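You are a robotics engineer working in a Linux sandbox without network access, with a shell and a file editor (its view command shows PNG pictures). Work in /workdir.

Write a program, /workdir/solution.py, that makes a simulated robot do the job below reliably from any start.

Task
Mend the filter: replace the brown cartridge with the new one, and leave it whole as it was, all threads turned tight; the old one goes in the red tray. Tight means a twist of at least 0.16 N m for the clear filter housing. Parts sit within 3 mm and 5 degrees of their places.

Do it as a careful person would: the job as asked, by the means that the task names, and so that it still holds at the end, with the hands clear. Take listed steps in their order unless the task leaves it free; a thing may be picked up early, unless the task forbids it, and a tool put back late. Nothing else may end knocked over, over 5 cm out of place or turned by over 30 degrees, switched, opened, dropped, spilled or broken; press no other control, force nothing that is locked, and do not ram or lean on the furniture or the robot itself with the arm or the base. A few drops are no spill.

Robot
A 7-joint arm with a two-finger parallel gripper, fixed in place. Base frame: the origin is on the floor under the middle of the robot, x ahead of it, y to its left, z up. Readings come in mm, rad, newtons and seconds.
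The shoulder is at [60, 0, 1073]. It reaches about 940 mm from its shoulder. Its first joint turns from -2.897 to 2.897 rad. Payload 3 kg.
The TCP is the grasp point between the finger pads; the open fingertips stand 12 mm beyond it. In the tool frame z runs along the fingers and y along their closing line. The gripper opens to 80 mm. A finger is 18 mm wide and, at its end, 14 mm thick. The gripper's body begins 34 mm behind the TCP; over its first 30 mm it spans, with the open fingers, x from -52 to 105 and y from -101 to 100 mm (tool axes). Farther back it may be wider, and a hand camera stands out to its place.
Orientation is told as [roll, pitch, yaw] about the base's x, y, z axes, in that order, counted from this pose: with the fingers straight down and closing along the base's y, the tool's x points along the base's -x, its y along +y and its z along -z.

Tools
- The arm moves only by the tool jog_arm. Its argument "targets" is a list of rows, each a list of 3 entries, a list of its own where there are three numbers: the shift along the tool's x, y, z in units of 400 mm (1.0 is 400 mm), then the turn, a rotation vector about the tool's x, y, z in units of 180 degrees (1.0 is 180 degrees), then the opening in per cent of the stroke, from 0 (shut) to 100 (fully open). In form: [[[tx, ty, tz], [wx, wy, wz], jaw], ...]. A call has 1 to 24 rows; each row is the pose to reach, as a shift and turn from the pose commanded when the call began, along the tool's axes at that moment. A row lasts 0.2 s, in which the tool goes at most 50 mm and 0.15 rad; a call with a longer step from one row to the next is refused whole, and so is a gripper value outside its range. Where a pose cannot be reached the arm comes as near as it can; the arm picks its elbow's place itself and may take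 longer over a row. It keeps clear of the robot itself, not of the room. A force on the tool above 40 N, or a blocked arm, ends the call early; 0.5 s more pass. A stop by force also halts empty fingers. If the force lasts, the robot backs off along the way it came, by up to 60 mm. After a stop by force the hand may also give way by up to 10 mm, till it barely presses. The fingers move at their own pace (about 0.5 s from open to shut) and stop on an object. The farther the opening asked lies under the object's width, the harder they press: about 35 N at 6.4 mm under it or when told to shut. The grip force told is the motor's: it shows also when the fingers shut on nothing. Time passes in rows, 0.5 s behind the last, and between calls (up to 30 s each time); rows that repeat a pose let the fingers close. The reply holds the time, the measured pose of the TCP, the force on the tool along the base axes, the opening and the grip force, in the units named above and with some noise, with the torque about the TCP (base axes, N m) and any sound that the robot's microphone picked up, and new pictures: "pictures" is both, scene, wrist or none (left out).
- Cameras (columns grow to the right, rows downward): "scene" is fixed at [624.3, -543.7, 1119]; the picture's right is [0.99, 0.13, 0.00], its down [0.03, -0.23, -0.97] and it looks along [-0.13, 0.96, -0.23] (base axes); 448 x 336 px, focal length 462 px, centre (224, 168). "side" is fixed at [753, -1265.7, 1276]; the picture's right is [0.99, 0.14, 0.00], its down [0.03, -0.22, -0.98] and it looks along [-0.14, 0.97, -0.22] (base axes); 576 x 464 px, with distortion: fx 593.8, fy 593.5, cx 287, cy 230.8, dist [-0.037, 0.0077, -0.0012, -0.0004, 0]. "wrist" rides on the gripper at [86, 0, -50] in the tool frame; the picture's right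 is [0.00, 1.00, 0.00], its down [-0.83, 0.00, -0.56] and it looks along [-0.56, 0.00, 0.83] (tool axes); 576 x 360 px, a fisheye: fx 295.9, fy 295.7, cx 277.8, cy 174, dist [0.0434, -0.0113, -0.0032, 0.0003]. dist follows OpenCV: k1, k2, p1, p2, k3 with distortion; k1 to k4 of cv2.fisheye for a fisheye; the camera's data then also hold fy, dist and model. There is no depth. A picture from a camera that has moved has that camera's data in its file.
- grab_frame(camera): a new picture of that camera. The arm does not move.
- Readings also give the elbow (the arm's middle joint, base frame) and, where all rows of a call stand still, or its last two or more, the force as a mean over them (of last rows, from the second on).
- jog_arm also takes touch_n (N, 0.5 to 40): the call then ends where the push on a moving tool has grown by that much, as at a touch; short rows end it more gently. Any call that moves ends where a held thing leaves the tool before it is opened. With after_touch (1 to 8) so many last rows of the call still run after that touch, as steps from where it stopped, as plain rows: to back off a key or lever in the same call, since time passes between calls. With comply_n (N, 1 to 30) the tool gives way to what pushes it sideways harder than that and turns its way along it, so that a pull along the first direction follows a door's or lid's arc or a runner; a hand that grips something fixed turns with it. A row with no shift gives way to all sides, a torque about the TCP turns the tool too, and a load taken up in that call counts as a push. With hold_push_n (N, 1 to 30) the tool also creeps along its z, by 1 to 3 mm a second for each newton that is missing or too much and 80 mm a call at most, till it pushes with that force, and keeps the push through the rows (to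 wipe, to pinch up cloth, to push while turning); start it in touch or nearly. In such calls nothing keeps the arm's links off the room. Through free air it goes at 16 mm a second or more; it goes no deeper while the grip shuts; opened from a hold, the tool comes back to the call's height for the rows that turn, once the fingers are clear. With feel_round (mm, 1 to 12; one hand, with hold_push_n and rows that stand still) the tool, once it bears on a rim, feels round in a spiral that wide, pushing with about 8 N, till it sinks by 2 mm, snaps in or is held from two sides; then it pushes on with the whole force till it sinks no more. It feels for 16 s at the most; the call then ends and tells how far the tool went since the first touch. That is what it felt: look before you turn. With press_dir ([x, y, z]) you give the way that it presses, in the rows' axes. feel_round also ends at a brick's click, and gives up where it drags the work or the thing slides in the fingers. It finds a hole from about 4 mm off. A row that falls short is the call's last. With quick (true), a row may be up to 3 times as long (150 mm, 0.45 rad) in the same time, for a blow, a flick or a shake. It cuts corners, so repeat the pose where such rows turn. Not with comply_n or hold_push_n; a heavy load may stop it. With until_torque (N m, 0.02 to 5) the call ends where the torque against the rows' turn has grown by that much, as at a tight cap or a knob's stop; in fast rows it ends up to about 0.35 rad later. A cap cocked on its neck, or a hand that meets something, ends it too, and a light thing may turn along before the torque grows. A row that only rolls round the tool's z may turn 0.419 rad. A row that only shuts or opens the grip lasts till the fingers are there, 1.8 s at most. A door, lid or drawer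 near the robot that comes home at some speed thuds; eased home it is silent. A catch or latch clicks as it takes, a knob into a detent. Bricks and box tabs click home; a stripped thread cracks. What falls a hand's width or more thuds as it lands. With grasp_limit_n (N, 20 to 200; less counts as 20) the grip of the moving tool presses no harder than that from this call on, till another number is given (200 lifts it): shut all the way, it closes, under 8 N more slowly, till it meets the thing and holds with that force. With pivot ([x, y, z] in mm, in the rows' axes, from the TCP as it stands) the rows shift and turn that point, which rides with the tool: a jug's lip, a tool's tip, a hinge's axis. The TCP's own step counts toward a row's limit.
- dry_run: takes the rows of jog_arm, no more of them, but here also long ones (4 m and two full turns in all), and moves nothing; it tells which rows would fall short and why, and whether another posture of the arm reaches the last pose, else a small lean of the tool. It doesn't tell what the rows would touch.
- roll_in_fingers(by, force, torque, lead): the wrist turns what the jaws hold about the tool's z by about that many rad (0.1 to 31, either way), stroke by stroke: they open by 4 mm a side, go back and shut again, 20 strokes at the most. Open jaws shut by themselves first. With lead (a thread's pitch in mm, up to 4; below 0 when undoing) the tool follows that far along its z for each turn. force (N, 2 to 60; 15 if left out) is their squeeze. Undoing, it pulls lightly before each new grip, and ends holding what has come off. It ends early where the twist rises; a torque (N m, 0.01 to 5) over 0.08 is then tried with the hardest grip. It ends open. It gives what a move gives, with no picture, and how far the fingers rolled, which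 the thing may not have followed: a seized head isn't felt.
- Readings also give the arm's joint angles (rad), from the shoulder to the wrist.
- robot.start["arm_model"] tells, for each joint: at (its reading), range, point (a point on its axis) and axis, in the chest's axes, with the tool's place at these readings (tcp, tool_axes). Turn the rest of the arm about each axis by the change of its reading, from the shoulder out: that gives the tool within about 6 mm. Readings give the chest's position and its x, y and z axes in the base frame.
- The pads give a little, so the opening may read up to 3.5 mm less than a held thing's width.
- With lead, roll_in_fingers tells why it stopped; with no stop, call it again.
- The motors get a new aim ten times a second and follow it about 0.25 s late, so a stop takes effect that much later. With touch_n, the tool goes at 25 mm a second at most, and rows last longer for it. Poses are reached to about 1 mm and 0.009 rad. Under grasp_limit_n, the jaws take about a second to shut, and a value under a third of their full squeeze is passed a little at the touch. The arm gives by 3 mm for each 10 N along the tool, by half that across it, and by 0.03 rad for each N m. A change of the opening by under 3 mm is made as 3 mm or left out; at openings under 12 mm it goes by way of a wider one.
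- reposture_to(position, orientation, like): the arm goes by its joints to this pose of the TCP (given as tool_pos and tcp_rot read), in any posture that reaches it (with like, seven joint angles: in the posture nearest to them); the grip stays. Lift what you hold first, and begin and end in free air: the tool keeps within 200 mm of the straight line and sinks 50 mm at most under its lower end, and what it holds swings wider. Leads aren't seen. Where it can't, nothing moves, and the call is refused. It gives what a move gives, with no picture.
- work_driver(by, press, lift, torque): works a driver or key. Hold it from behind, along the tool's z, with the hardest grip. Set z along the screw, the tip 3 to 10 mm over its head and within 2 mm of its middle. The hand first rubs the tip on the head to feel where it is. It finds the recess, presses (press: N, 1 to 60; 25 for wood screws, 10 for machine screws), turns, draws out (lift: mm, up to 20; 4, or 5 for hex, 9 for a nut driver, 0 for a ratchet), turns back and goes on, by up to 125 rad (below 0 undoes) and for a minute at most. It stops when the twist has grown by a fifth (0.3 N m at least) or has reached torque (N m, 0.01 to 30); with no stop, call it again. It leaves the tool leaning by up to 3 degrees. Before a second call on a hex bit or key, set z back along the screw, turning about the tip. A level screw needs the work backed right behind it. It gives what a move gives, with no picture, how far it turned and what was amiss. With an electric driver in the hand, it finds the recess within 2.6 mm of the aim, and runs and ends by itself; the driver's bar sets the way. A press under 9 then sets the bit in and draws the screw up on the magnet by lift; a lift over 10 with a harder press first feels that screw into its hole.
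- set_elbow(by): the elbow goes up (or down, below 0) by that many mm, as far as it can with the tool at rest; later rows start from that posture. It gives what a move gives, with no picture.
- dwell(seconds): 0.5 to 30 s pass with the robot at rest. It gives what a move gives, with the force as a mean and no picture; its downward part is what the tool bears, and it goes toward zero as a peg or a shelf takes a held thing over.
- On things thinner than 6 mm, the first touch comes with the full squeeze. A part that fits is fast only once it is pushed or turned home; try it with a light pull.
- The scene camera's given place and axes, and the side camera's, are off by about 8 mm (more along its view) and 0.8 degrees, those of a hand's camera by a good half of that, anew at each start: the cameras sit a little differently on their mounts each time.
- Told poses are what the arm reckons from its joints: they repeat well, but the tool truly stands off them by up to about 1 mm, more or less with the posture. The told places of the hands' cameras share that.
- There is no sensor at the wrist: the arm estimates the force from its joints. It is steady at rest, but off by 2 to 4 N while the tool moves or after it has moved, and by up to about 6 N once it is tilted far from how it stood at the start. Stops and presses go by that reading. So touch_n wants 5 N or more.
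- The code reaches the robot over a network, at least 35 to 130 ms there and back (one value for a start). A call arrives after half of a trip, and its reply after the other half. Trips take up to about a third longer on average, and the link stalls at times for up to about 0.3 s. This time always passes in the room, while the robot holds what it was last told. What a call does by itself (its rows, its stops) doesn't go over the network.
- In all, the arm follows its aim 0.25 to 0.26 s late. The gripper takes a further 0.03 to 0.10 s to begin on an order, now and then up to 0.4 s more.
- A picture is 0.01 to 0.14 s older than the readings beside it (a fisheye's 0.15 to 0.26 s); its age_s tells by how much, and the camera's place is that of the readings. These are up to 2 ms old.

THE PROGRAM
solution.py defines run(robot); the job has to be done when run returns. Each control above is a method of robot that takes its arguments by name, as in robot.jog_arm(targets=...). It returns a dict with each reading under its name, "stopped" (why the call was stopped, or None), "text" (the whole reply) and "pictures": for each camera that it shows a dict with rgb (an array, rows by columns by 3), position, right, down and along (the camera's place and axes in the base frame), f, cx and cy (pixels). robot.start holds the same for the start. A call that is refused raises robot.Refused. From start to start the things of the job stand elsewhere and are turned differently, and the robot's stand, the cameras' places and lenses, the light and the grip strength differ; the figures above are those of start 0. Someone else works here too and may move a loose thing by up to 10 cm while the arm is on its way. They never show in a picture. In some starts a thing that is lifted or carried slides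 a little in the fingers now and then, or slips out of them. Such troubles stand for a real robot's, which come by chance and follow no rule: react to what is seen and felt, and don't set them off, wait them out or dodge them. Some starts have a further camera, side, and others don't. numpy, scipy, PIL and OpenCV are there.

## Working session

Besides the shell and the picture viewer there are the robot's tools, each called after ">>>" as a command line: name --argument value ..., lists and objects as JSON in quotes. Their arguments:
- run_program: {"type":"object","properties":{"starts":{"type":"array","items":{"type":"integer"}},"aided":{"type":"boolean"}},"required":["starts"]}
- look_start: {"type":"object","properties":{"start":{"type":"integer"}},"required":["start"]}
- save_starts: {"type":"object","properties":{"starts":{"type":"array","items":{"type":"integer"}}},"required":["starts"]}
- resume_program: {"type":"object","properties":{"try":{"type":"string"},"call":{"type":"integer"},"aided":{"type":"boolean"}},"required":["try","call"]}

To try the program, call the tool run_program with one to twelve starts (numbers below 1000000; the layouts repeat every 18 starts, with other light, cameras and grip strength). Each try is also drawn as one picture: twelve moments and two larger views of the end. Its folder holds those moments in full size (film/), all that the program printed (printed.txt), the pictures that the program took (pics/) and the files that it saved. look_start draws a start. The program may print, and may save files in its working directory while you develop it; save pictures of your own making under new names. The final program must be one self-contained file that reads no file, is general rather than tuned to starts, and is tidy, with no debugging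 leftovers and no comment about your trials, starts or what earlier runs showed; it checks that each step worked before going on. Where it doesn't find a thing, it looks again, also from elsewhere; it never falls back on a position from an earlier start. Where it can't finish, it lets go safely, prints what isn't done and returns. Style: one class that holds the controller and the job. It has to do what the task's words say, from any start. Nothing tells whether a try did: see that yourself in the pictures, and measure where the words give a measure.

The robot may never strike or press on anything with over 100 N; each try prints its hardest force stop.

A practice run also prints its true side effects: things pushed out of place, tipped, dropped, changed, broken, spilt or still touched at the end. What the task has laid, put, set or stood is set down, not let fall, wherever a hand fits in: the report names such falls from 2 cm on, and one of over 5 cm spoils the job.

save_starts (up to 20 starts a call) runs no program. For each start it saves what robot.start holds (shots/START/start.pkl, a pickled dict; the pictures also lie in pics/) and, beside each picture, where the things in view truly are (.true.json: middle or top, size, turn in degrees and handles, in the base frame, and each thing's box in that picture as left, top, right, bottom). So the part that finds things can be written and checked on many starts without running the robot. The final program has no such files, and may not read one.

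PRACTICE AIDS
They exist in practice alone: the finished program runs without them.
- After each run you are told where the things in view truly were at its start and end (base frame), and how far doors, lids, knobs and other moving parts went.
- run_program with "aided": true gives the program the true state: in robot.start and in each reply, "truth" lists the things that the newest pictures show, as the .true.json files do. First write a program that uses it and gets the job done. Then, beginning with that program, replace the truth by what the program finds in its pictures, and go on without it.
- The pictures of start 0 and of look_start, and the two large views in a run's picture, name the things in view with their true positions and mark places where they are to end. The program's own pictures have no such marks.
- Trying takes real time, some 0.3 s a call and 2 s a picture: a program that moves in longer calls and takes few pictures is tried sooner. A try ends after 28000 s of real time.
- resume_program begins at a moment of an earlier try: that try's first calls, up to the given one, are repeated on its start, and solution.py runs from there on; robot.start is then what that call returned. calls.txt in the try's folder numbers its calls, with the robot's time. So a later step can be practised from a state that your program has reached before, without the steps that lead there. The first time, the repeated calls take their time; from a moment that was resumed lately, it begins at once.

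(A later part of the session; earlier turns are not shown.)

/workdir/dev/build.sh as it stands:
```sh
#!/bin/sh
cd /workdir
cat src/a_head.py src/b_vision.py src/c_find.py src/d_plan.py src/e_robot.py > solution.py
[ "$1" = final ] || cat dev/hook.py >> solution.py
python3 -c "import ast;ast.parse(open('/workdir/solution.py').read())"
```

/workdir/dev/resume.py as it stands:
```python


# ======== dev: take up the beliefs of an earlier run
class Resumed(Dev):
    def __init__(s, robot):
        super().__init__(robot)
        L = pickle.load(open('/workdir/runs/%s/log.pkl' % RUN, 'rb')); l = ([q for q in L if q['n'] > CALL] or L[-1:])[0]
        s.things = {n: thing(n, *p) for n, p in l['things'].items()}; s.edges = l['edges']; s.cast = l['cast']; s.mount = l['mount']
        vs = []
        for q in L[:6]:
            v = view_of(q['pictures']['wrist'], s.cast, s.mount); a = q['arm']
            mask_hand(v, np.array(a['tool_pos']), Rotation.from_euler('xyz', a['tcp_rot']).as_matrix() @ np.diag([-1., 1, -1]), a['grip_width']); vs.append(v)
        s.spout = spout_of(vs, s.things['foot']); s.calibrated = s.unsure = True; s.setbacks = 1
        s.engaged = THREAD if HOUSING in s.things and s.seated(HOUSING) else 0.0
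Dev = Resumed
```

```bash
cd /workdir && sed -n 1190,1630p solution.py
```

```text
        self.things["foot"] = thing("foot", closed.base)
        self.things.update({name: self.seat(name) for name in (OLD, HOUSING)})

    def feel_top(self, item):
        """The height of a thing's top, by a light touch with the fingertips."""
        above = poses_of(item.base + (item.shape[-1].high + FINGER[0][0] + 25) * UP, self.pose()[3], 0.0)
        self.move(above)
        self.set_opening(20.0)
        if not self.move(above - 50 * RISE, step=2.5, touch_n=6):
            raise Setback("the housing's top is not where it was seen")
        height = self.measured()[0][2] - FINGER[0][0]
        self.move(above)
        self.set_opening(80.0)
        return height

    # ------------------------------------------------------------ taking and leaving

    def resting_places(self, name, axes):
        """Where a thing can rest with its axis along one of `axes`, each place with its drawback as `score`. The best
        come first: near by, on even ground, and well clear of the other things and of the table's edge."""
        item, mat, obstacles, places = self.things[name], self.things["mat"], self.obstacles(name), []
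        half, radius = half_length(item.shape), item.shape[0].radius
        for axis in axes:
            base = (half if abs(axis[2]) > 0.5 else radius) * UP - half * axis
            surface = surface_of(thing(name, base, axis))
            for spot in self.spots(mat.base, 390, 20):
                place, outside = thing(name, spot + base, axis), beyond(mat, spot + surface)
                even = spot[2] <= self.level() and (outside.max() < -12 or outside.min() > 12)
                room, margin = distance_to(place, obstacles).min(), self.margin(spot)
                if even and room > 25 and margin > 70:
                    way, reach = np.linalg.norm((spot - item.base)[:2]), np.linalg.norm(spot - SHOULDER)
                    place.score = (way / 150 + 3 * ramp(reach, 800, 900) + 3 * ramp(room, 90, 25) ** 2
                                   + 4 * ramp(margin, 230, 70) ** 2 + (spot[2] < self.level()) / 2)
                    places.append(place)
        return best_of(places)

    def free_places(self, name, axes, count=40, drawback=lambda place: 0.0):
        """The best resting places, counting also a further `drawback` and how they bar the way to the loose parts."""
        ways, places = [], []
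        for part in self.loose_parts(name):
            grips = grips_on(part)
            costs = self.cost(grips, part.name, name)
            ways.append((part, grips[np.isfinite(costs)], costs[np.isfinite(costs)]))
        for place in self.resting_places(name, axes):
            place.score += drawback(place)
            if np.isfinite(place.score):
                place.score += sum(hindrance(place, *way) for way in ways)
                places.append(place)
            if len(places) == count + 120:
                break
        return best_of(places)[:count]

    def lay_places(self, name):
        """The best places to lay a thing so that one grip can then stand it up."""
        def next_grip_cost(place):
            headings = headings_for(place)
            return self.cost(grip_on(place, headings, -0.7 * flat(headings) @ place.axis), name).min()

        axes = -flat(bearing(self.things[name].base) + np.array([-1.5, -1.1, 1.3, 1.7]))
        return self.free_places(name, axes, 25, next_grip_cost)

    def best_placing(self, held, goals, heading):
        """Cost, pose and goal of the best way to leave a held thing at one of the goals."""
        best = np.inf, None, None
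        for goal in goals:
            if goal.score < best[0]:
                poses = placings(held, goal, headings_for(goal))
                costs = goal.score + self.cost(poses, held.name) + 0.1 * abs(poses[:, 3] - heading)
                if costs.min() < best[0]:
                    best = costs.min(), poses[costs.argmin()], goal
        return best

    def best_grip(self, name, goals):
        """The best pose to take a thing in, so that it can be left at one of the goals; None if there is none."""
        item = self.things[name]
        grips = grips_on(item)
        levers = np.linalg.norm((grips[:, :3] - middle_of(item))[:, :2], axis=1)
        costs, best, tried = self.cost(grips, name) + levers / 80, (np.inf, None), set()
        for row in np.argsort(costs):
            held = in_tool(item, grips[row, :3], rotation_of(grips[row]))
            way = (*held.axis.round(1), levers[row] > 25)
            if costs[row] < best[0] and way not in tried:
                tried.add(way)
                total = costs[row] + self.best_placing(held, goals, grips[row, 3])[0]
                best = (total, grips[row]) if total < best[0] else best
        return best[1]

    def approach(self, name, planned):
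        """Brings the open fingers around a thing, looking on the way that it is still there. The planned grip follows
        what the looks show."""
        self.opening, before = OPENING[name], self.things[name]
        height = (planned[:3] - before.base) @ before.axis
        self.travel(planned + 55 * RISE)
        for _ in range(2 if stands(before) else 1):
            if not self.confirm(name, [self.look()]) or np.linalg.norm(self.things[name].base - before.base) > 12:
                raise Setback(f"the {name} is not where it was")
            now = self.things[name]
            grip = planned + (*(now.base - before.base + height * (now.axis - before.axis)), 0, 0)
            if self.pose()[2] > grip[2] + 10:
                self.move(grip + 40 * RISE)
            if self.move(grip, step=5, touch_n=9) and self.pose()[2] > grip[2] + 5:
                raise Setback(f"the hand met something on its way to the {name}")

    def close_on(self, name):
        self.set_opening(0.0)
        if not self.grips(name):
            raise Setback(f"the fingers missed the {name}")
        self.held = in_tool(self.things[name], *self.measured())

    def let_go(self):
        self.things[self.held.name] = in_room(self.held, *self.measured())
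        opening, self.held = OPENING[self.held.name], None
        self.set_opening(opening)

    def lower(self, goal):
        """Lowers the held thing till it bears on something. Returns how far above its goal it then is."""
        pose = self.pose()
        pose[2] -= in_room(self.held, *self.measured()).base[2] - goal.base[2]
        touched = self.pose()[2] > pose[2] + 10 and self.move(pose + 8 * RISE, step=4, touch_n=7)
        if not (touched or self.move(pose - 24 * RISE, step=1.5, touch_n=6)):
            raise Setback(f"nothing bears the {goal.name} where it should rest")
        return self.measured()[0][2] - pose[2]

    def set_down(self, goal, support):
        """Sets the held thing down and lets go. Where it bears too early on the foot, it feels round for its way."""
        before, height = np.inf, self.lower(goal)
        while support == "foot" and SNAG[goal.name] < height < before - 1:
            self.stay(2, hold_push_n=8, feel_round=5, press_dir=self.down())
            before, height = height, self.lower(goal)
        if height > (12 if support else CLEARANCE - 4):
            raise Setback(f"the {goal.name} does not go down into its place")
        self.let_go()
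        self.things[goal.name] = thing(goal.name, goal.base, goal.axis)

    def clings(self, item, rise, view):
        """Whether the view shows that a thing has followed one of the open fingers up from where it was let go."""
        aside = (self.opening / 2 - item.shape[0].radius) * self.aim[1][:, 1]
        guesses = [thing(item.name, item.base + rise * UP + side * aside, item.axis) for side in (-1, 1)]
        return any(climb(guess, freedom_of(guess, 1.5, 1.5), [view], (5, 4, 3, 2.5)).score > 0.62 for guess in guesses)

    def back_off(self, name):
        """Takes the hand up from a thing that it has let go, and checks that it stays. If it clings to a finger, the
        hand presses it down again and rocks."""
        low, rocking = self.pose(), np.outer(np.sin(np.linspace(0, 2 * np.pi, 21)), (0, 0.2, 0))
        for _ in range(5):
            self.move(low + 55 * RISE, step=25)
            view = self.look()
            clings = self.clings(self.things[name], self.pose()[2] - low[2], view)
            if not (clings and self.move(low - 6 * RISE, step=2.5, touch_n=6)):
                if not self.confirm(name, [view]):
                    raise Setback(f"the {name} did not stay as it was set down")
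                return
            self.jog(0 * rocking, rocking, hold_push_n=15, press_dir=self.down())
        self.setbacks = PATIENCE  # going on with it hanging from the hand would do harm
        del self.things[name]
        raise Setback(f"the {name} clings to a finger")

    def carry(self, goals, support=None):
        """Brings the held thing to the best of the goals, sets it down there and checks how it stands. `support`
        names the thing that the goals lie on, if that is loose."""
        name = self.held.name
        hover = (CLEARANCE + 2 + PASSES_OVER.get((name, support), 0.0)) * RISE
        for _ in range(4):
            _, pose, goal = self.best_placing(self.held, goals, self.pose()[3])
            if pose is None:
                raise Setback(f"there is no way to set the {name} down")
            view = self.look_from(pose + hover)
            self.measure_held(view)
            shift = self.follow(support, view) if support else np.zeros(3)
            goals = [goal := thing(name, goal.base + shift, goal.axis)]
            if np.linalg.norm(shift) < 10:
                break
        else:
            raise Setback(f"the {support}'s place can't be made out")
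        self.move(placings(self.held, goal, pose[3]) + hover)
        self.set_down(goal, support)
        self.back_off(name)

    def bring(self, name, goals, support=None):
        """Takes a thing to one of the goals. Returns False if no single grip can do that."""
        grip = self.best_grip(name, goals)
        if grip is None:
            return False
        self.approach(name, grip)
        self.close_on(name)
        self.carry(goals, support)
        self.setbacks = 0
        return True

    def stand_up(self, name):
        """Stands a thing on its open end; where one grip can't, lays it down first so that the next can."""
        if not (self.bring(name, self.free_places(name, [UP])) or self.bring(name, self.lay_places(name))
                or self.shove(name) or self.make_room(name)):
            raise Setback(f"the {name} lies where the hand can't take it")

    def best_stroke(self, item, step):
        """As much of `step` as one stroke can shift a lying thing by, without leaving an end of it half way up the
        mat's edge, with that stroke's first pose and run; None if there is no such stroke."""
        for part in np.outer((1.0, 1.2, 0.8, 0.6, 0.4, 0.25), step):
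            outside = beyond(self.things["mat"], ends_of(item) + part)
            perched = (outside > -5) & (outside < 0.8 * item.shape[0].radius + 1)
            if abs(unit(step) @ item.axis) > 0.5 or not perched.any():
                starts, run = strokes_on(item, part)
                costs = self.cost(starts, item.name, opening=0.0) + self.cost(starts + run, item.name, opening=0.0)
                if np.isfinite(costs).any():
                    return part, starts[costs.argmin()], run
        return None

    def shifted(self, item, step):
        """A lying thing after a level step; None if it would run into something, or fall from what it lies on."""
        there, radius = thing(item.name, item.base + step, item.axis), item.shape[0].radius
        middle, dragged = middle_of(there), abs(unit(step) @ item.axis) > 0.5
        front = middle + np.sign(step @ item.axis) * half_length(item.shape) * item.axis
        stubs = dragged and self.ground(front) > max(self.ground(front - step), front[2] - radius + 4)
        falls = self.ground(middle) < self.ground(middle - step) or self.margin(middle) < 50
        there.base[2] += max(self.ground(middle) + radius - middle[2], 0)
        return None if stubs or falls or distance_to(there, self.obstacles(item.name)).min() < -5 else there

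    def way_out(self, item):
        """The first step of the shortest way by which a lying thing can be rolled and dragged to where the hand can
        take it; None if there is no way."""
        across = unit(np.cross(UP, item.axis))
        steps = 1.8 * item.shape[0].radius * np.array([across, np.cross(across, UP)])
        reached, queue = {(0, 0)}, [(np.zeros(2), item, None)]
        for cell, here, first in queue:
            for move in self.chance.permutation([(1, 0), (-1, 0), (0, 1), (0, -1)]):
                step, onward = move @ steps, cell + move
                there = tuple(onward) not in reached and np.hypot(*onward) < 7 and self.shifted(here, step)
                if there and self.best_stroke(here, step):
                    reached.add(tuple(onward))
                    queue.append((onward, there, step if first is None else first))
                    if self.takeable(there):
                        return queue[-1][2]
        return None

    def shove(self, name):
        """Takes a lying thing one step on its way out, by a stroke of the shut fingertips over its top. Returns False
        if that can't be done."""
        item = self.things[name]
        step = None if stands(item) else self.way_out(item)
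        if step is None:
            return False
        step, start, run = self.best_stroke(item, step)
        self.opening = 0.0
        self.travel(start + 10 * RISE)
        if self.move(start - 18 * RISE, step=1.5, touch_n=6):
            for _ in range(4):
                self.move(self.pose() + (run - run[2] * RISE) / 4, step=1.5, hold_push_n=7, press_dir=self.down())
            self.move(self.pose() + 6 * RISE, step=0.6)
        self.move(self.pose() + 40 * RISE)
        self.things[name] = thing(name, item.base + step, item.axis)
        self.review()
        if (middle_of(self.things.get(name, item)) - middle_of(item)) @ unit(step) < 4:
            raise Setback(f"the {name} did not follow the fingertips")
        return True

    def make_room(self, name):
        """Moves a loose part out of the hand's way to the one named. Returns False if there is none to move."""
        near = [part for part in self.loose_parts(name) if distance_to(part, middle_of(self.things[name])) < 200]
        return any(self.bring(part.name, self.free_places(part.name, [part.axis])) for part in near)

    def free_hand(self):
        """Sets the held thing down: at a free place nearby, or else right where it is. It is then looked for anew."""
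        name = self.held.name
        self.things[name] = in_room(self.held, *self.measured())
        if not (name == HOUSING and self.seated(name)):
            with suppress(Setback, self.robot.Refused):
                self.carry(self.free_places(name, [UP, -UP, *flat(self.pose()[3] + np.array([0, np.pi]))], 100))
        if self.held:
            pose = self.pose()
            self.move(pose - (pose[2] - self.level()) * RISE, step=3, touch_n=6)
            self.let_go()
        self.things.pop(name, None)

    # ------------------------------------------------------------ the thread

    def grip_cap(self, twist):
        """Grips the cap of the housing on the foot, with the wrist at `twist`."""
        self.things[HOUSING] = self.seat(HOUSING)
        grip = grip_on(self.things[HOUSING], bearing(self.things["foot"].base) + twist, 0.0)
        if np.linalg.norm(grip[:3] - self.pose()[:3]) > 6:
            self.approach(HOUSING, grip)
        else:
            angles = np.linspace(0, self.pose()[3] - grip[3], 12)[1:, None]
            self.jog(0 * angles * UP, angles * UP)
            self.move(grip)
        self.close_on(HOUSING)
        self.centre_foot()

    def feel_cap(self, twist):
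        """Grips the cap at `twist` and lets go. A grip crosswise to that then holds it by its very middle."""
        self.grip_cap(twist)
        self.let_go()

    def comes_off(self):
        """Pulls lightly on the gripped housing. Returns whether it comes free of the thread; if it doesn't, the foot
        has followed the hand's sway."""
        before, free = self.measured()[0], self.pose() + 15 * RISE
        for _ in range(3):
            height = self.pose()[2]
            if not self.move(free, step=1.5, touch_n=11):
                self.engaged = 0.0
                return True
            if self.pose()[2] < height + 2:
                break
        self.shift_foot((self.measured()[0] - before) * (1, 1, 0))
        return False

    def take_housing_off(self):
        """Unscrews the housing and stands it aside. At the thread's very start it would take the foot along, so a
        rising twist ends a stroke, and the last strokes pull lightly."""
        places = self.free_places(HOUSING, [UP])
        self.feel_cap(-1.0 + np.pi / 2)
        self.grip_cap(-1.0)
        for strokes in range(14):
            if self.comes_off():
                self.move(self.pose() + PASSES_OVER[HOUSING, "foot"] * RISE)
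                self.carry(places)
                self.setbacks = 0
                return
            if strokes:
                self.let_go()
                self.grip_cap(-1.0)
            pull = 4.0 if self.engaged < STROKE + 1 else 0.0
            self.turn(-min(abs(self.engaged) + 0.4, STROKE), 0.2, pull, until_torque=0.4)
        self.let_go()
        raise Setback("the housing does not come off")

    def tighten(self, twists):
        """One stroke: free runs where the thread is known and felt to be slack, and small steps that add their twists
        to the list. Returns whether the housing is tight."""
        end = self.engaged + STROKE
        for _ in range(40):
            free_run = min(end, THREAD - 0.8) - self.engaged
            if free_run > 0.1 and max(twists[-3:]) < 0.2:
                self.turn(free_run, 0.2, until_torque=0.4)
            for _ in range(4):
                if self.engaged > end - 0.1:
                    return False
                self.turn(0.03, 0.04)
                twists.append(self.reading["ft_torque"][2] - np.mean(self.idle_twists))
                enough = np.interp(self.engaged - THREAD, (-0.25, 0.05), TIGHT)
                if max(np.mean(twists[-4:]), twists[-1] - 0.13) > enough:
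                    return True
        return False

    def screw_housing_on(self):
        """Turns the housing tight. Checks that the thread takes, and that the housing ends all the way down."""
        twists, firm = [0.0] * 4, False
        self.feel_cap(3.0 - np.pi / 2)
        while not firm and self.engaged < THREAD + STROKE:
            self.grip_cap(3.0)
            firm = self.tighten(twists)
            if self.engaged < 1.5 * STROKE and self.comes_off():
                self.set_down(self.seat(HOUSING), "foot")
                raise Setback("the thread did not take")
            self.let_go()
        self.move(self.pose() + 45 * RISE, step=25)
        closed = thing("closed filter", self.things["foot"].base)
        self.tight = firm and self.feel_top(closed) < closed.base[2] + closed.shape[-1].high + 2
        if not self.tight:
            self.take_housing_off()
            raise Setback("the housing did not go down tight")
        self.unsure = True

    # ------------------------------------------------------------ the job

    def bin_old(self):
        tray, (half, radius) = self.things["tray"], (half_length(SHAPES[OLD]), SHAPES[OLD][0].radius)
        floor = tray.base - TRAY_DEPTH * UP
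        goals = [thing(OLD, floor), thing(OLD, floor + 2 * half * UP, -UP)]
        goals += [thing(OLD, floor + radius * UP - half * axis, axis, 0.5)
                  for axis in flat(heading_of(tray.axis) + np.pi / 4 + np.arange(4) * np.pi / 2)]
        if not self.bring(OLD, goals, "tray"):
            self.stand_up(OLD)

    def fit_part(self, name):
        if self.things[name].axis[2] < 0.97 or not self.bring(name, [self.seat(name)], "foot"):
            self.stand_up(name)

    def next_step(self):
        """Does what comes next. Returns False when nothing more can be done."""
        found = set(self.things)
        if self.held:
            self.free_hand()
        elif not self.calibrated:
            self.get_bearings()
        elif self.unsure:
            self.review()
        elif self.ends_unknown & found:
            self.tell_ends(min(self.ends_unknown & found))
        elif self.seated(OLD) and NEW in found and self.things[NEW].axis[2] < 0.97 and self.takeable(self.things[NEW]):
            self.stand_up(NEW)
        elif self.seated(HOUSING) and not self.seated(NEW):
            if not {NEW, "tray"} <= found:
                return False
            self.take_housing_off()
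        elif {OLD, "tray"} <= found and not self.binned():
            self.bin_old()
        elif NEW in found and not self.seated(NEW) and not self.seated(OLD):
            self.fit_part(NEW)
        elif HOUSING in found and self.seated(NEW) and not self.seated(HOUSING):
            self.fit_part(HOUSING)
        elif self.seated(HOUSING) and not self.tight:
            self.screw_housing_on()
        else:
            return False
        return True

    def withdraw(self):
        """Lets go safely and takes the hand clear of the things."""
        try:
            if self.held:
                self.free_hand()
            self.rise_to(SHOULDER[2])
        except (Setback, self.robot.Refused) as setback:
            print(f"The hand could not be taken clear: {setback}.")

    def mend(self):
        for _ in range(120):
            try:
                if self.setbacks > PATIENCE or not self.next_step():
                    break
            except (Setback, self.robot.Refused) as setback:
                print(f"Setback: {setback}.")
                self.setbacks, self.unsure = self.setbacks + 1, True
        self.withdraw()
        results = {"put the brown cartridge in the tray": self.binned(), "fit the new cartridge": self.seated(NEW),
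                   "screw the housing on tight": self.tight and self.seated(HOUSING)}
        undone = [part for part, done in results.items() if not done]
        print(f"Not done: {'; '.join(undone)}." if undone else "The filter is mended.")


def run(robot):
    FilterMender(robot).mend()
```

>>> run_program --starts '[5000,5001,5002,5003,5004,5005,5006,5007,5008,5009,5010,5011]'

```text
start 5000: the program ran to its end; ended at 525 s after 287 calls; force stops 0; side effects: none; picture: runs/067_start5000/film.png
truly, at the start (base frame, mm): new cartridge middle [548.0, 141.0, 750.0], turned -89.0 degrees; clear filter housing middle [690.0, -75.0, 830.0], turned -90.0 degrees; brown cartridge middle [690.0, -75.0, 823.0], turned -90.0 degrees; red tray top [695.0, -275.0, 742.0], turned -90.0 degrees
truly, at the end (base frame, mm): new cartridge middle [687.0, -75.0, 823.0], turned -27.0 degrees; clear filter housing middle [687.0, -75.0, 830.0], turned -82.0 degrees; brown cartridge middle [692.0, -275.0, 793.0], turned -96.0 degrees; red tray top [695.0, -275.0, 742.0], turned -90.0 degrees; filter foot middle [690.0, -88.0, 771.0], turned -94.0 degrees; blue filter mat middle [695.0, -75.0, 734.0], turned -90.0 degrees
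Setback: the new cartridge slipped out of the fingers.
The filter is mended.

start 5001: the program ran to its end; ended at 450 s after 260 calls; force stops 0; side effects: none; picture: runs/067_start5001/film.png
truly, at the start (base frame, mm): new cartridge middle [503.0, 474.0, 789.0], turned 140.0 degrees; clear filter housing middle [541.0, 364.0, 830.0], turned -45.0 degrees; brown cartridge middle [541.0, 364.0, 823.0], turned -45.0 degrees; red tray top [686.0, 226.0, 742.0], turned -45.0 degrees; filter foot middle [553.0, 358.0, 771.0], turned -45.0 degrees; blue filter mat middle [544.0, 368.0, 734.0], turned -45.0 degrees; red tray middle [686.0, 226.0, 753.0], turned -45.0 degrees
truly, at the end (base frame, mm): new cartridge middle [541.0, 363.0, 823.0], turned 130.0 degrees; clear filter housing middle [541.0, 364.0, 830.0], turned 32.0 degrees; brown cartridge middle [685.0, 224.0, 793.0], turned -47.0 degrees; red tray top [686.0, 226.0, 742.0], turned -45.0 degrees; filter foot middle [553.0, 358.0, 771.0], turned -45.0 degrees; blue filter mat middle [545.0, 367.0, 734.0], turned -45.0 degrees
Setback: the housing slipped out of the fingers.
The filter is mended.

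start 5002: the program ran to its end; ended at 398 s after 231 calls; force stops 0; side effects: none; picture: runs/067_start5002/film.png
truly, at the start (base frame, mm): new cartridge middle [366.0, 436.0, 789.0], turned -103.0 degrees; clear filter housing middle [506.0, 400.0, 830.0], turned -45.0 degrees; brown cartridge middle [506.0, 400.0, 823.0], turned -45.0 degrees; red tray top [651.0, 262.0, 742.0], turned -45.0 degrees; filter foot middle [518.0, 394.0, 771.0], turned -45.0 degrees; red tray middle [651.0, 262.0, 753.0], turned -45.0 degrees; blue filter mat middle [509.0, 403.0, 734.0], turned -45.0 degrees
truly, at the end (base frame, mm): new cartridge middle [505.0, 400.0, 823.0], turned -102.0 degrees; clear filter housing middle [505.0, 400.0, 830.0], turned -46.0 degrees; brown cartridge middle [651.0, 263.0, 793.0], turned -48.0 degrees; red tray top [650.0, 262.0, 742.0], turned -45.0 degrees; filter foot middle [517.0, 394.0, 771.0], turned -46.0 degrees; blue filter mat middle [509.0, 403.0, 734.0], turned -45.0 degrees
The filter is mended.

start 5003: the program ran to its end; ended at 422 s after 230 calls; force stops 0; side effects: none; picture: runs/067_start5003/film.png
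truly, at the start (base frame, mm): new cartridge middle [547.0, 690.0, 789.0], turned -65.0 degrees; clear filter housing middle [612.0, 506.0, 830.0], turned -45.0 degrees; brown cartridge middle [612.0, 506.0, 823.0], turned -45.0 degrees; red tray top [757.0, 368.0, 742.0], turned -45.0 degrees
truly, at the end (base frame, mm): new cartridge middle [611.0, 506.0, 823.0], turned -49.0 degrees; clear filter housing middle [611.0, 505.0, 830.0], turned -44.0 degrees; brown cartridge middle [758.0, 368.0, 793.0], turned -45.0 degrees; red tray top [756.0, 368.0, 742.0], turned -45.0 degrees; filter foot middle [623.0, 500.0, 771.0], turned -45.0 degrees; blue filter mat middle [615.0, 509.0, 734.0], turned -45.0 degrees
The filter is mended.

start 5004: the program ran to its end; ended at 412 s after 233 calls; force stops 0; side effects: none; picture: runs/067_start5004/film.png
truly, at the start (base frame, mm): new cartridge middle [469.0, 448.0, 789.0], turned -9.0 degrees; clear filter housing middle [541.0, 364.0, 830.0], turned -45.0 degrees; brown cartridge middle [541.0, 364.0, 823.0], turned -45.0 degrees; red tray top [686.0, 226.0, 742.0], turned -45.0 degrees; filter foot middle [553.0, 358.0, 771.0], turned -45.0 degrees; blue filter mat middle [544.0, 368.0, 734.0], turned -45.0 degrees; red tray middle [686.0, 226.0, 753.0], turned -45.0 degrees
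truly, at the end (base frame, mm): new cartridge middle [542.0, 365.0, 823.0], turned -20.0 degrees; clear filter housing middle [542.0, 365.0, 830.0], turned -35.0 degrees; brown cartridge middle [686.0, 226.0, 793.0], turned -48.0 degrees; red tray top [686.0, 227.0, 742.0], turned -45.0 degrees; filter foot middle [554.0, 358.0, 771.0], turned -47.0 degrees; blue filter mat middle [545.0, 368.0, 734.0], turned -45.0 degrees
The filter is mended.

start 5005: the program ran to its end; ended at 420 s after 229 calls; force stops 0; side effects: none; picture: runs/067_start5005/film.png
truly, at the start (base frame, mm): new cartridge middle [586.0, 578.0, 789.0], turned -11.0 degrees; clear filter housing middle [682.0, 435.0, 830.0], turned -45.0 degrees; brown cartridge middle [682.0, 435.0, 823.0], turned -45.0 degrees; red tray top [827.0, 297.0, 742.0], turned -45.0 degrees; filter foot middle [695.0, 429.0, 771.0], turned -45.0 degrees; blue filter mat middle [686.0, 438.0, 734.0], turned -45.0 degrees
truly, at the end (base frame, mm): new cartridge middle [682.0, 436.0, 823.0], turned -14.0 degrees; clear filter housing middle [682.0, 436.0, 830.0], turned -41.0 degrees; brown cartridge middle [826.0, 295.0, 793.0], turned -59.0 degrees; red tray top [827.0, 297.0, 742.0], turned -45.0 degrees; filter foot middle [694.0, 429.0, 771.0], turned -50.0 degrees; blue filter mat middle [686.0, 439.0, 734.0], turned -45.0 degrees
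The filter is mended.

start 5006: the program ran to its end; ended at 411 s after 228 calls; force stops 0; side effects: none; picture: runs/067_start5006/film.png
truly, at the start (base frame, mm): new cartridge middle [470.0, 681.0, 789.0], turned -107.0 degrees; clear filter housing middle [576.0, 470.0, 830.0], turned -45.0 degrees; brown cartridge middle [576.0, 470.0, 823.0], turned -45.0 degrees; red tray top [721.0, 332.0, 742.0], turned -45.0 degrees
truly, at the end (base frame, mm): new cartridge middle [575.0, 469.0, 823.0], turned -123.0 degrees; clear filter housing middle [575.0, 470.0, 830.0], turned -38.0 degrees; brown cartridge middle [720.0, 330.0, 793.0], turned -45.0 degrees; red tray top [721.0, 332.0, 742.0], turned -45.0 degrees; filter foot middle [587.0, 464.0, 771.0], turned -45.0 degrees; blue filter mat middle [580.0, 473.0, 734.0], turned -45.0 degrees
The filter is mended.

start 5007: the program ran to its end; ended at 426 s after 227 calls; force stops 0; side effects: none; picture: runs/067_start5007/film.png
truly, at the start (base frame, mm): new cartridge middle [504.0, 514.0, 789.0], turned 59.0 degrees; clear filter housing middle [612.0, 435.0, 830.0], turned -45.0 degrees; brown cartridge middle [612.0, 435.0, 823.0], turned -45.0 degrees; red tray top [757.0, 297.0, 742.0], turned -45.0 degrees
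truly, at the end (base frame, mm): new cartridge middle [610.0, 433.0, 823.0], turned 61.0 degrees; clear filter housing middle [610.0, 433.0, 830.0], turned -25.0 degrees; brown cartridge middle [755.0, 296.0, 793.0], turned -47.0 degrees; red tray top [756.0, 297.0, 742.0], turned -45.0 degrees; filter foot middle [622.0, 427.0, 771.0], turned -49.0 degrees; blue filter mat middle [615.0, 438.0, 734.0], turned -45.0 degrees
truly, parts that move: pizza box lid flap turns from 90 (shut) to 0 (open) degrees: 0 at the start, 0 to 0 on the way, 0 at the end
The filter is mended.

start 5008: the program ran to its end; ended at 395 s after 228 calls; force stops 0; side effects: none; picture: runs/067_start5008/film.png
truly, at the start (base frame, mm): new cartridge middle [383.0, 599.0, 789.0], turned 90.0 degrees; clear filter housing middle [470.0, 435.0, 830.0], turned -45.0 degrees; brown cartridge middle [470.0, 435.0, 823.0], turned -45.0 degrees; red tray top [615.0, 297.0, 742.0], turned -45.0 degrees; red tray middle [615.0, 297.0, 753.0], turned -45.0 degrees; filter foot middle [482.0, 429.0, 771.0], turned -45.0 degrees; blue filter mat middle [474.0, 438.0, 734.0], turned -45.0 degrees
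truly, at the end (base frame, mm): new cartridge middle [469.0, 434.0, 823.0], turned 88.0 degrees; clear filter housing middle [470.0, 434.0, 830.0], turned -39.0 degrees; brown cartridge middle [618.0, 297.0, 793.0], turned -49.0 degrees; red tray top [615.0, 297.0, 742.0], turned -45.0 degrees; filter foot middle [482.0, 428.0, 771.0], turned -46.0 degrees; blue filter mat middle [474.0, 438.0, 734.0], turned -45.0 degrees
The filter is mended.

start 5009: the program ran to its end; ended at 543 s after 309 calls; force stops 0; side effects: none; picture: runs/067_start5009/film.png
truly, at the start (base frame, mm): new cartridge middle [381.0, 586.0, 789.0], turned -99.0 degrees; clear filter housing middle [541.0, 435.0, 830.0], turned -45.0 degrees; brown cartridge middle [541.0, 435.0, 823.0], turned -45.0 degrees; red tray top [686.0, 297.0, 742.0], turned -45.0 degrees; filter foot middle [553.0, 429.0, 771.0], turned -45.0 degrees
truly, at the end (base frame, mm): new cartridge middle [542.0, 434.0, 823.0], turned -91.0 degrees; clear filter housing middle [542.0, 434.0, 830.0], turned -24.0 degrees; brown cartridge middle [685.0, 295.0, 793.0], turned -48.0 degrees; red tray top [686.0, 297.0, 742.0], turned -45.0 degrees; filter foot middle [554.0, 428.0, 771.0], turned -46.0 degrees; blue filter mat middle [545.0, 438.0, 734.0], turned -45.0 degrees
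Setback: the housing slipped out of the fingers.
Setback: the housing slipped out of the fingers.
The filter is mended.

start 5010: the program ran to its end; ended at 681 s after 349 calls; force stops 1, the hardest at 75 N; side effects: none; picture: runs/067_start5010/film.png
truly, at the start (base frame, mm): new cartridge middle [240.0, 521.0, 750.0], turned -45.0 degrees; clear filter housing middle [470.0, 506.0, 830.0], turned -45.0 degrees; brown cartridge middle [470.0, 506.0, 823.0], turned -45.0 degrees; red tray top [615.0, 368.0, 742.0], turned -45.0 degrees; filter foot middle [482.0, 500.0, 771.0], turned -45.0 degrees; blue filter mat middle [474.0, 509.0, 734.0], turned -45.0 degrees; red tray middle [615.0, 368.0, 753.0], turned -45.0 degrees; tap filter leaflet middle [618.0, 715.0, 863.0], turned -57.0 degrees
truly, at the end (base frame, mm): new cartridge middle [471.0, 507.0, 823.0], turned 64.0 degrees; clear filter housing middle [471.0, 506.0, 830.0], turned -27.0 degrees; brown cartridge middle [617.0, 369.0, 793.0], turned -48.0 degrees; red tray top [615.0, 368.0, 742.0], turned -45.0 degrees; filter foot middle [483.0, 500.0, 771.0], turned -45.0 degrees; blue filter mat middle [474.0, 509.0, 734.0], turned -45.0 degrees
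Setback: the new cartridge is not where it was.
Setback: the new cartridge slipped out of the fingers.
Setback: the new cartridge slipped out of the fingers.
Setback: the housing slipped out of the fingers.
The filter is mended.

start 5011: the program ran to its end; ended at 466 s after 253 calls; force stops 0; side effects: none; picture: runs/067_start5011/film.png
truly, at the start (base frame, mm): new cartridge middle [284.0, 556.0, 789.0], turned 140.0 degrees; clear filter housing middle [470.0, 435.0, 830.0], turned -45.0 degrees; brown cartridge middle [470.0, 435.0, 823.0], turned -45.0 degrees; red tray top [615.0, 297.0, 742.0], turned -45.0 degrees; filter foot middle [482.0, 429.0, 771.0], turned -45.0 degrees; blue filter mat middle [474.0, 438.0, 734.0], turned -45.0 degrees; red tray middle [615.0, 297.0, 753.0], turned -45.0 degrees; tap filter leaflet middle [621.0, 696.0, 863.0], turned -33.0 degrees
truly, at the end (base frame, mm): new cartridge middle [469.0, 434.0, 823.0], turned 158.0 degrees; clear filter housing middle [469.0, 434.0, 830.0], turned -59.0 degrees; brown cartridge middle [613.0, 296.0, 793.0], turned -49.0 degrees; red tray top [615.0, 297.0, 742.0], turned -45.0 degrees; filter foot middle [481.0, 428.0, 771.0], turned -49.0 degrees; blue filter mat middle [474.0, 438.0, 734.0], turned -45.0 degrees
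truly, parts that move: pizza box lid flap turns from 90 (shut) to 0 (open) degrees: 0 at the start, 0 to 0 on the way, 0 at the end
Setback: the housing slipped out of the fingers.
The filter is mended.
```

View /workdir/runs/067_start5010/film.png

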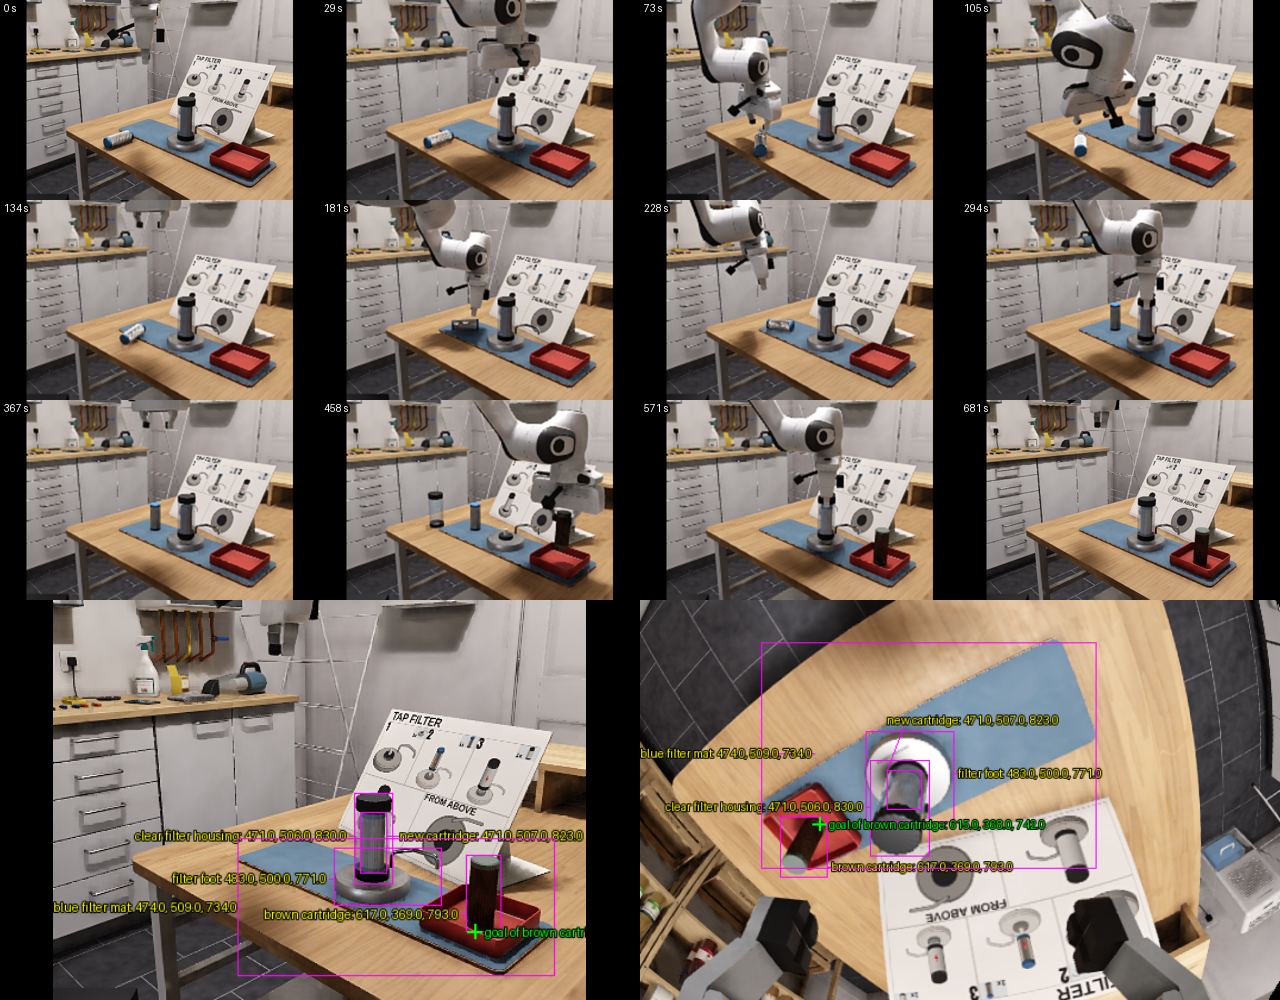

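```bash
cd /workdir && ls runs/067_start5010 runs/067_start5010/pics | head -100; cat runs/067_start5010/printed.txt; head -c 1500 runs/067_start5010/calls.txt; echo; grep -n -i "stop\|force" runs/067_start5010/calls.txt | head -40
```

```text
runs/067_start5010:
calls.txt
film
film.png
pics
printed.txt
solution.py

runs/067_start5010/pics:
000_scene.json
000_scene.png
000_side.json
000_side.png
000_wrist.json
000_wrist.png
004_wrist.json
004_wrist.png
007_wrist.json
007_wrist.png
011_wrist.json
011_wrist.png
016_wrist.json
016_wrist.png
021_wrist.json
021_wrist.png
025_wrist.json
025_wrist.png
035_wrist.json
035_wrist.png
039_wrist.json
039_wrist.png
045_wrist.json
045_wrist.png
048_wrist.json
048_wrist.png
052_wrist.json
052_wrist.png
058_wrist.json
058_wrist.png
062_wrist.json
062_wrist.png
073_wrist.json
073_wrist.png
077_wrist.json
077_wrist.png
080_wrist.json
080_wrist.png
085_wrist.json
085_wrist.png
089_wrist.json
089_wrist.png
096_wrist.json
096_wrist.png
104_wrist.json
104_wrist.png
109_wrist.json
109_wrist.png
119_wrist.json
119_wrist.png
123_wrist.json
123_wrist.png
126_wrist.json
126_wrist.png
131_wrist.json
131_wrist.png
136_wrist.json
136_wrist.png
145_wrist.json
145_wrist.png
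152_wrist.json
152_wrist.png
156_wrist.json
156_wrist.png
160_wrist.json
160_wrist.png
202_wrist.json
202_wrist.png
206_wrist.json
206_wrist.png
209_wrist.json
209_wrist.png
215_wrist.json
215_wrist.png
219_wrist.json
219_wrist.png
233_wrist.json
233_wrist.png
241_wrist.json
241_wrist.png
244_wrist.json
244_wrist.png
248_wrist.json
248_wrist.png
255_wrist.json
255_wrist.png
262_wrist.json
262_wrist.png
265_wrist.json
265_wrist.png
269_wrist.json
Setback: the new cartridge is not where it was.
Setback: the new cartridge slipped out of the fingers.
Setback: the new cartridge slipped out of the fingers.
Setback: the housing slipped out of the fingers.
The filter is mended.
1 5.4 s jog_arm
2 6.3 s jog_arm
3 6.4 s grab_frame
4 8.9 s jog_arm
5 9.7 s jog_arm
6 9.8 s grab_frame
7 12.3 s jog_arm
8 13.2 s jog_arm
9 13.3 s grab_frame
10 21.6 s jog_arm
11 22.9 s jog_arm
12 23.7 s jog_arm
13 23.9 s grab_frame
14 29.0 s jog_arm
15 32.6 s jog_arm
16 33.6 s jog_arm
17 33.7 s grab_frame
18 38.6 s jog_arm
19 39.5 s jog_arm
20 39.6 s grab_frame
21 41.6 s jog_arm
22 43.2 s jog_arm
23 47.0 s jog_arm
24 48.1 s jog_arm
25 49.5 s jog_arm
26 62.2 s jog_arm
27 63.0 s jog_arm
28 63.2 s grab_frame
29 72.8 s jog_arm
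30 73.7 s jog_arm
31 73.8 s grab_frame
32 75.4 s jog_arm
33 77.3 s jog_arm
34 81.3 s jog_arm
35 82.2 s jog_arm
36 82.3 s grab_frame
37 84.8 s jog_arm
38 85.7 s jog_arm
39 85.8 s grab_frame
40 88.3 s jog_arm
41 89.1 s jog_arm
42 89.2 s grab_frame
43 99.3 s jog_arm
44 103.8 s jog_arm
45 104.6 s jog_arm
46 104.8 s grab_frame
47 113.0 s jog_arm
48 113.9 s jog_arm
49 114.0 s grab_frame
50 115.2 s jog_arm
51 117.8 s jog_arm
52 119.3 s jog_arm
53 123.1 s jog_arm
54 124.5 s jog_arm
55 126.4 s jog_arm
56 130.4 s jog_arm
57 131.3 s jog_arm
58 131.4 s grab_frame
59 133.9 s jog_arm
60 134.7 s jog_arm
61 134.8 s grab_frame
62 137.4 s jog_arm
63 138.3 s jog_arm
64 138.4 s grab_frame
65 148.3 s jog_arm
66 150.8 s jog_arm
67 151.6 s jog_arm
68 151.7 s grab_frame
69 160.6 s jog_arm
70 161.4 s jog_arm
71 161.6 s grab_frame
72 162.9 s jog_arm
73 165.4 s jog_arm
74 166.8 s jog_arm
75 171.1 s jog_arm
76 172.0 s jog_arm
77 172.1 s grab_frame
78 173.4 s jog_arm
79 175.3 s jog_arm
```

```bash
cd /workdir && cp solution.py final_v1.py && cat dev/hook.py && cat dev/res.sh && dev/build.sh
```

```text
# ======== dev logging
import pickle, time, traceback
np.set_printoptions(precision=2, suppress=True, linewidth=200)
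LOG = []
LINES = []
def P(*a):
    LINES.append(' '.join(str(x) for x in a))
class Spy:
    def __init__(s, robot):
        s.r = robot; s.start = robot.start; s.Refused = robot.Refused; s.n = 0; s.last = robot.start; s.truth = {}
    def __getattr__(s, k):
        f = getattr(s.r, k)
        def g(**kw):
            r = f(**kw); s.n += 1
            for t in r.get('truth', []):
                if 'centre' in t: s.truth[t['name']] = t
            if k == 'grab_frame':
                LOG.append(dict(pictures=r['pictures'], truth=r.get('truth', []), n=s.n, arm={q: s.last[q] for q in ('tool_pos', 'tcp_rot', 'grip_width')}, cast=s.m.cast, mount=s.m.mount.copy(), edges=s.m.edges, held=s.m.held and (s.m.held.name, s.m.held.base, s.m.held.axis), things={q: (i.base.copy(), i.axis.copy()) for q, i in s.m.things.items()}))
                P('  #%d pic %d' % (s.n, len(LOG) - 1))
            elif k == 'dry_run':
                P('  #%d dry' % s.n, {q: v for q, v in r.items() if q != 'truth'})
            else:
                s.last = r
                o = {q: v for q, v in kw.items() if q != 'targets'}
                P('  #%d t%.1f n%d' % (s.n, r['clock'], len(kw.get('targets', []))), o or '', r['tool_pos'], r['tcp_rot'], 'F', r['contact_force'], 'Tz', r['ft_torque'][2], 'w', r['grip_width'], 'q', np.array(r['joint angles']), 'elb', np.round(r['elbow']), (r['stopped'] or '')[:(200 if 'feel_round' in kw else 60)], r.get('heard') or '')
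            return r
        return g
def desc(i):
    return '%s %s %s %.2f' % (i.name, middle_of(i), i.axis, i.score) if i else 'None'
_track = track
def track(item, *a, **k):
    r = _track(item, *a, **k); track.last = r; return r
class Dev(FilterMender):
    def tru(s, name):
        for k, t in s.robot.truth.items():
            if name.split()[0] in k and 'centre' in t: return 'true %s tilt %s yaw %s' % (t['centre'], t.get('tilt'), t.get('yaw'))
        return ''
    def note(s, item, views, least):
        ok = super().note(item, views, least)
        P('   note', ok, 'p%d' % (len(LOG) - 1), desc(s.things.get(item.name) if ok else item), s.tru(item.name)); return ok
    def measure_held(s, view):
        b = s.held; super().measure_held(view)
        P('   held', 'p%d' % (len(LOG) - 1), b.name, b.base, b.axis, '->', s.held.base, s.held.axis, middle_of(in_room(s.held, *s.measured())), s.tru(b.name))
    def feel_top(s, item):
        h = super().feel_top(item); P('   top', h, 'seen', item.base[2] + 161); return h
    def lower(s, goal):
        h = super().lower(goal); P('   lowered %.1f' % h); return h
def _trace(k):
    def g(s, *a, **kw):
        P('>', k, *[round(x, 2) if isinstance(x, float) else x for x in a if isinstance(x, (str, float))], 'cpu %.0f' % time.process_time())
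        r = getattr(FilterMender, k)(s, *a, **kw)
        if k == 'get_bearings': P('   mount', s.mount[:3], np.degrees(s.mount[3:]), 'foot', s.things['foot'].base, s.tru('housing'))
        if k == 'tell_ends': P('   ends', desc(s.things[a[0]]), s.tru(a[0]))
        return r
    setattr(Dev, k, g)
for _k in ('get_bearings', 'stand_up', 'take_housing_off', 'bin_old', 'fit_part', 'screw_housing_on', 'review', 'approach', 'carry', 'tell_ends', 'free_hand', 'locate', 'shove', 'make_room'):
    _trace(_k)
_print = print
def print(*a):
    P('!!', *a); _print(*a)
def run(robot):
    spy = Spy(robot); m = Dev(spy); spy.m = m
    try:
        m.mend()
    except Exception:
        P(traceback.format_exc()); _print(traceback.format_exc()[-700:])
    open('trace.txt', 'w').write('\n'.join(LINES) + '\n')
    pickle.dump(LOG, open('log.pkl', 'wb'))
    _print('END t=%.0f calls=%d pics=%d cpu=%.0f' % (spy.last['clock'], spy.n, len(LOG), time.process_time()))
#!/bin/sh
cd /workdir; dev/build.sh; cat dev/resume.py >> solution.py; echo "RUN, CALL = '$1', $2" >> solution.py
```

>>> run_program --starts '[5010]' --aided true

```text
start 5010: the program ran to its end; ended at 657 s after 346 calls; force stops 0; side effects: none; picture: runs/068_start5010/film.png
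truly, at the start (base frame, mm): new cartridge middle [240.0, 521.0, 750.0], turned -45.0 degrees; clear filter housing middle [470.0, 506.0, 830.0], turned -45.0 degrees; brown cartridge middle [470.0, 506.0, 823.0], turned -45.0 degrees; red tray top [615.0, 368.0, 742.0], turned -45.0 degrees; filter foot middle [482.0, 500.0, 771.0], turned -45.0 degrees; blue filter mat middle [474.0, 509.0, 734.0], turned -45.0 degrees; red tray middle [615.0, 368.0, 753.0], turned -45.0 degrees; tap filter leaflet middle [618.0, 715.0, 863.0], turned -57.0 degrees
truly, at the end (base frame, mm): new cartridge middle [471.0, 506.0, 823.0], turned 160.0 degrees; clear filter housing middle [471.0, 506.0, 830.0], turned -178.0 degrees; brown cartridge middle [616.0, 368.0, 793.0], turned -49.0 degrees; red tray top [615.0, 368.0, 742.0], turned -45.0 degrees; filter foot middle [483.0, 500.0, 771.0], turned -46.0 degrees; blue filter mat middle [474.0, 509.0, 734.0], turned -45.0 degrees
Setback: the housing slipped out of the fingers.
Setback: the housing slipped out of the fingers.
The filter is mended.
END t=657 calls=346 pics=51 cpu=50
```

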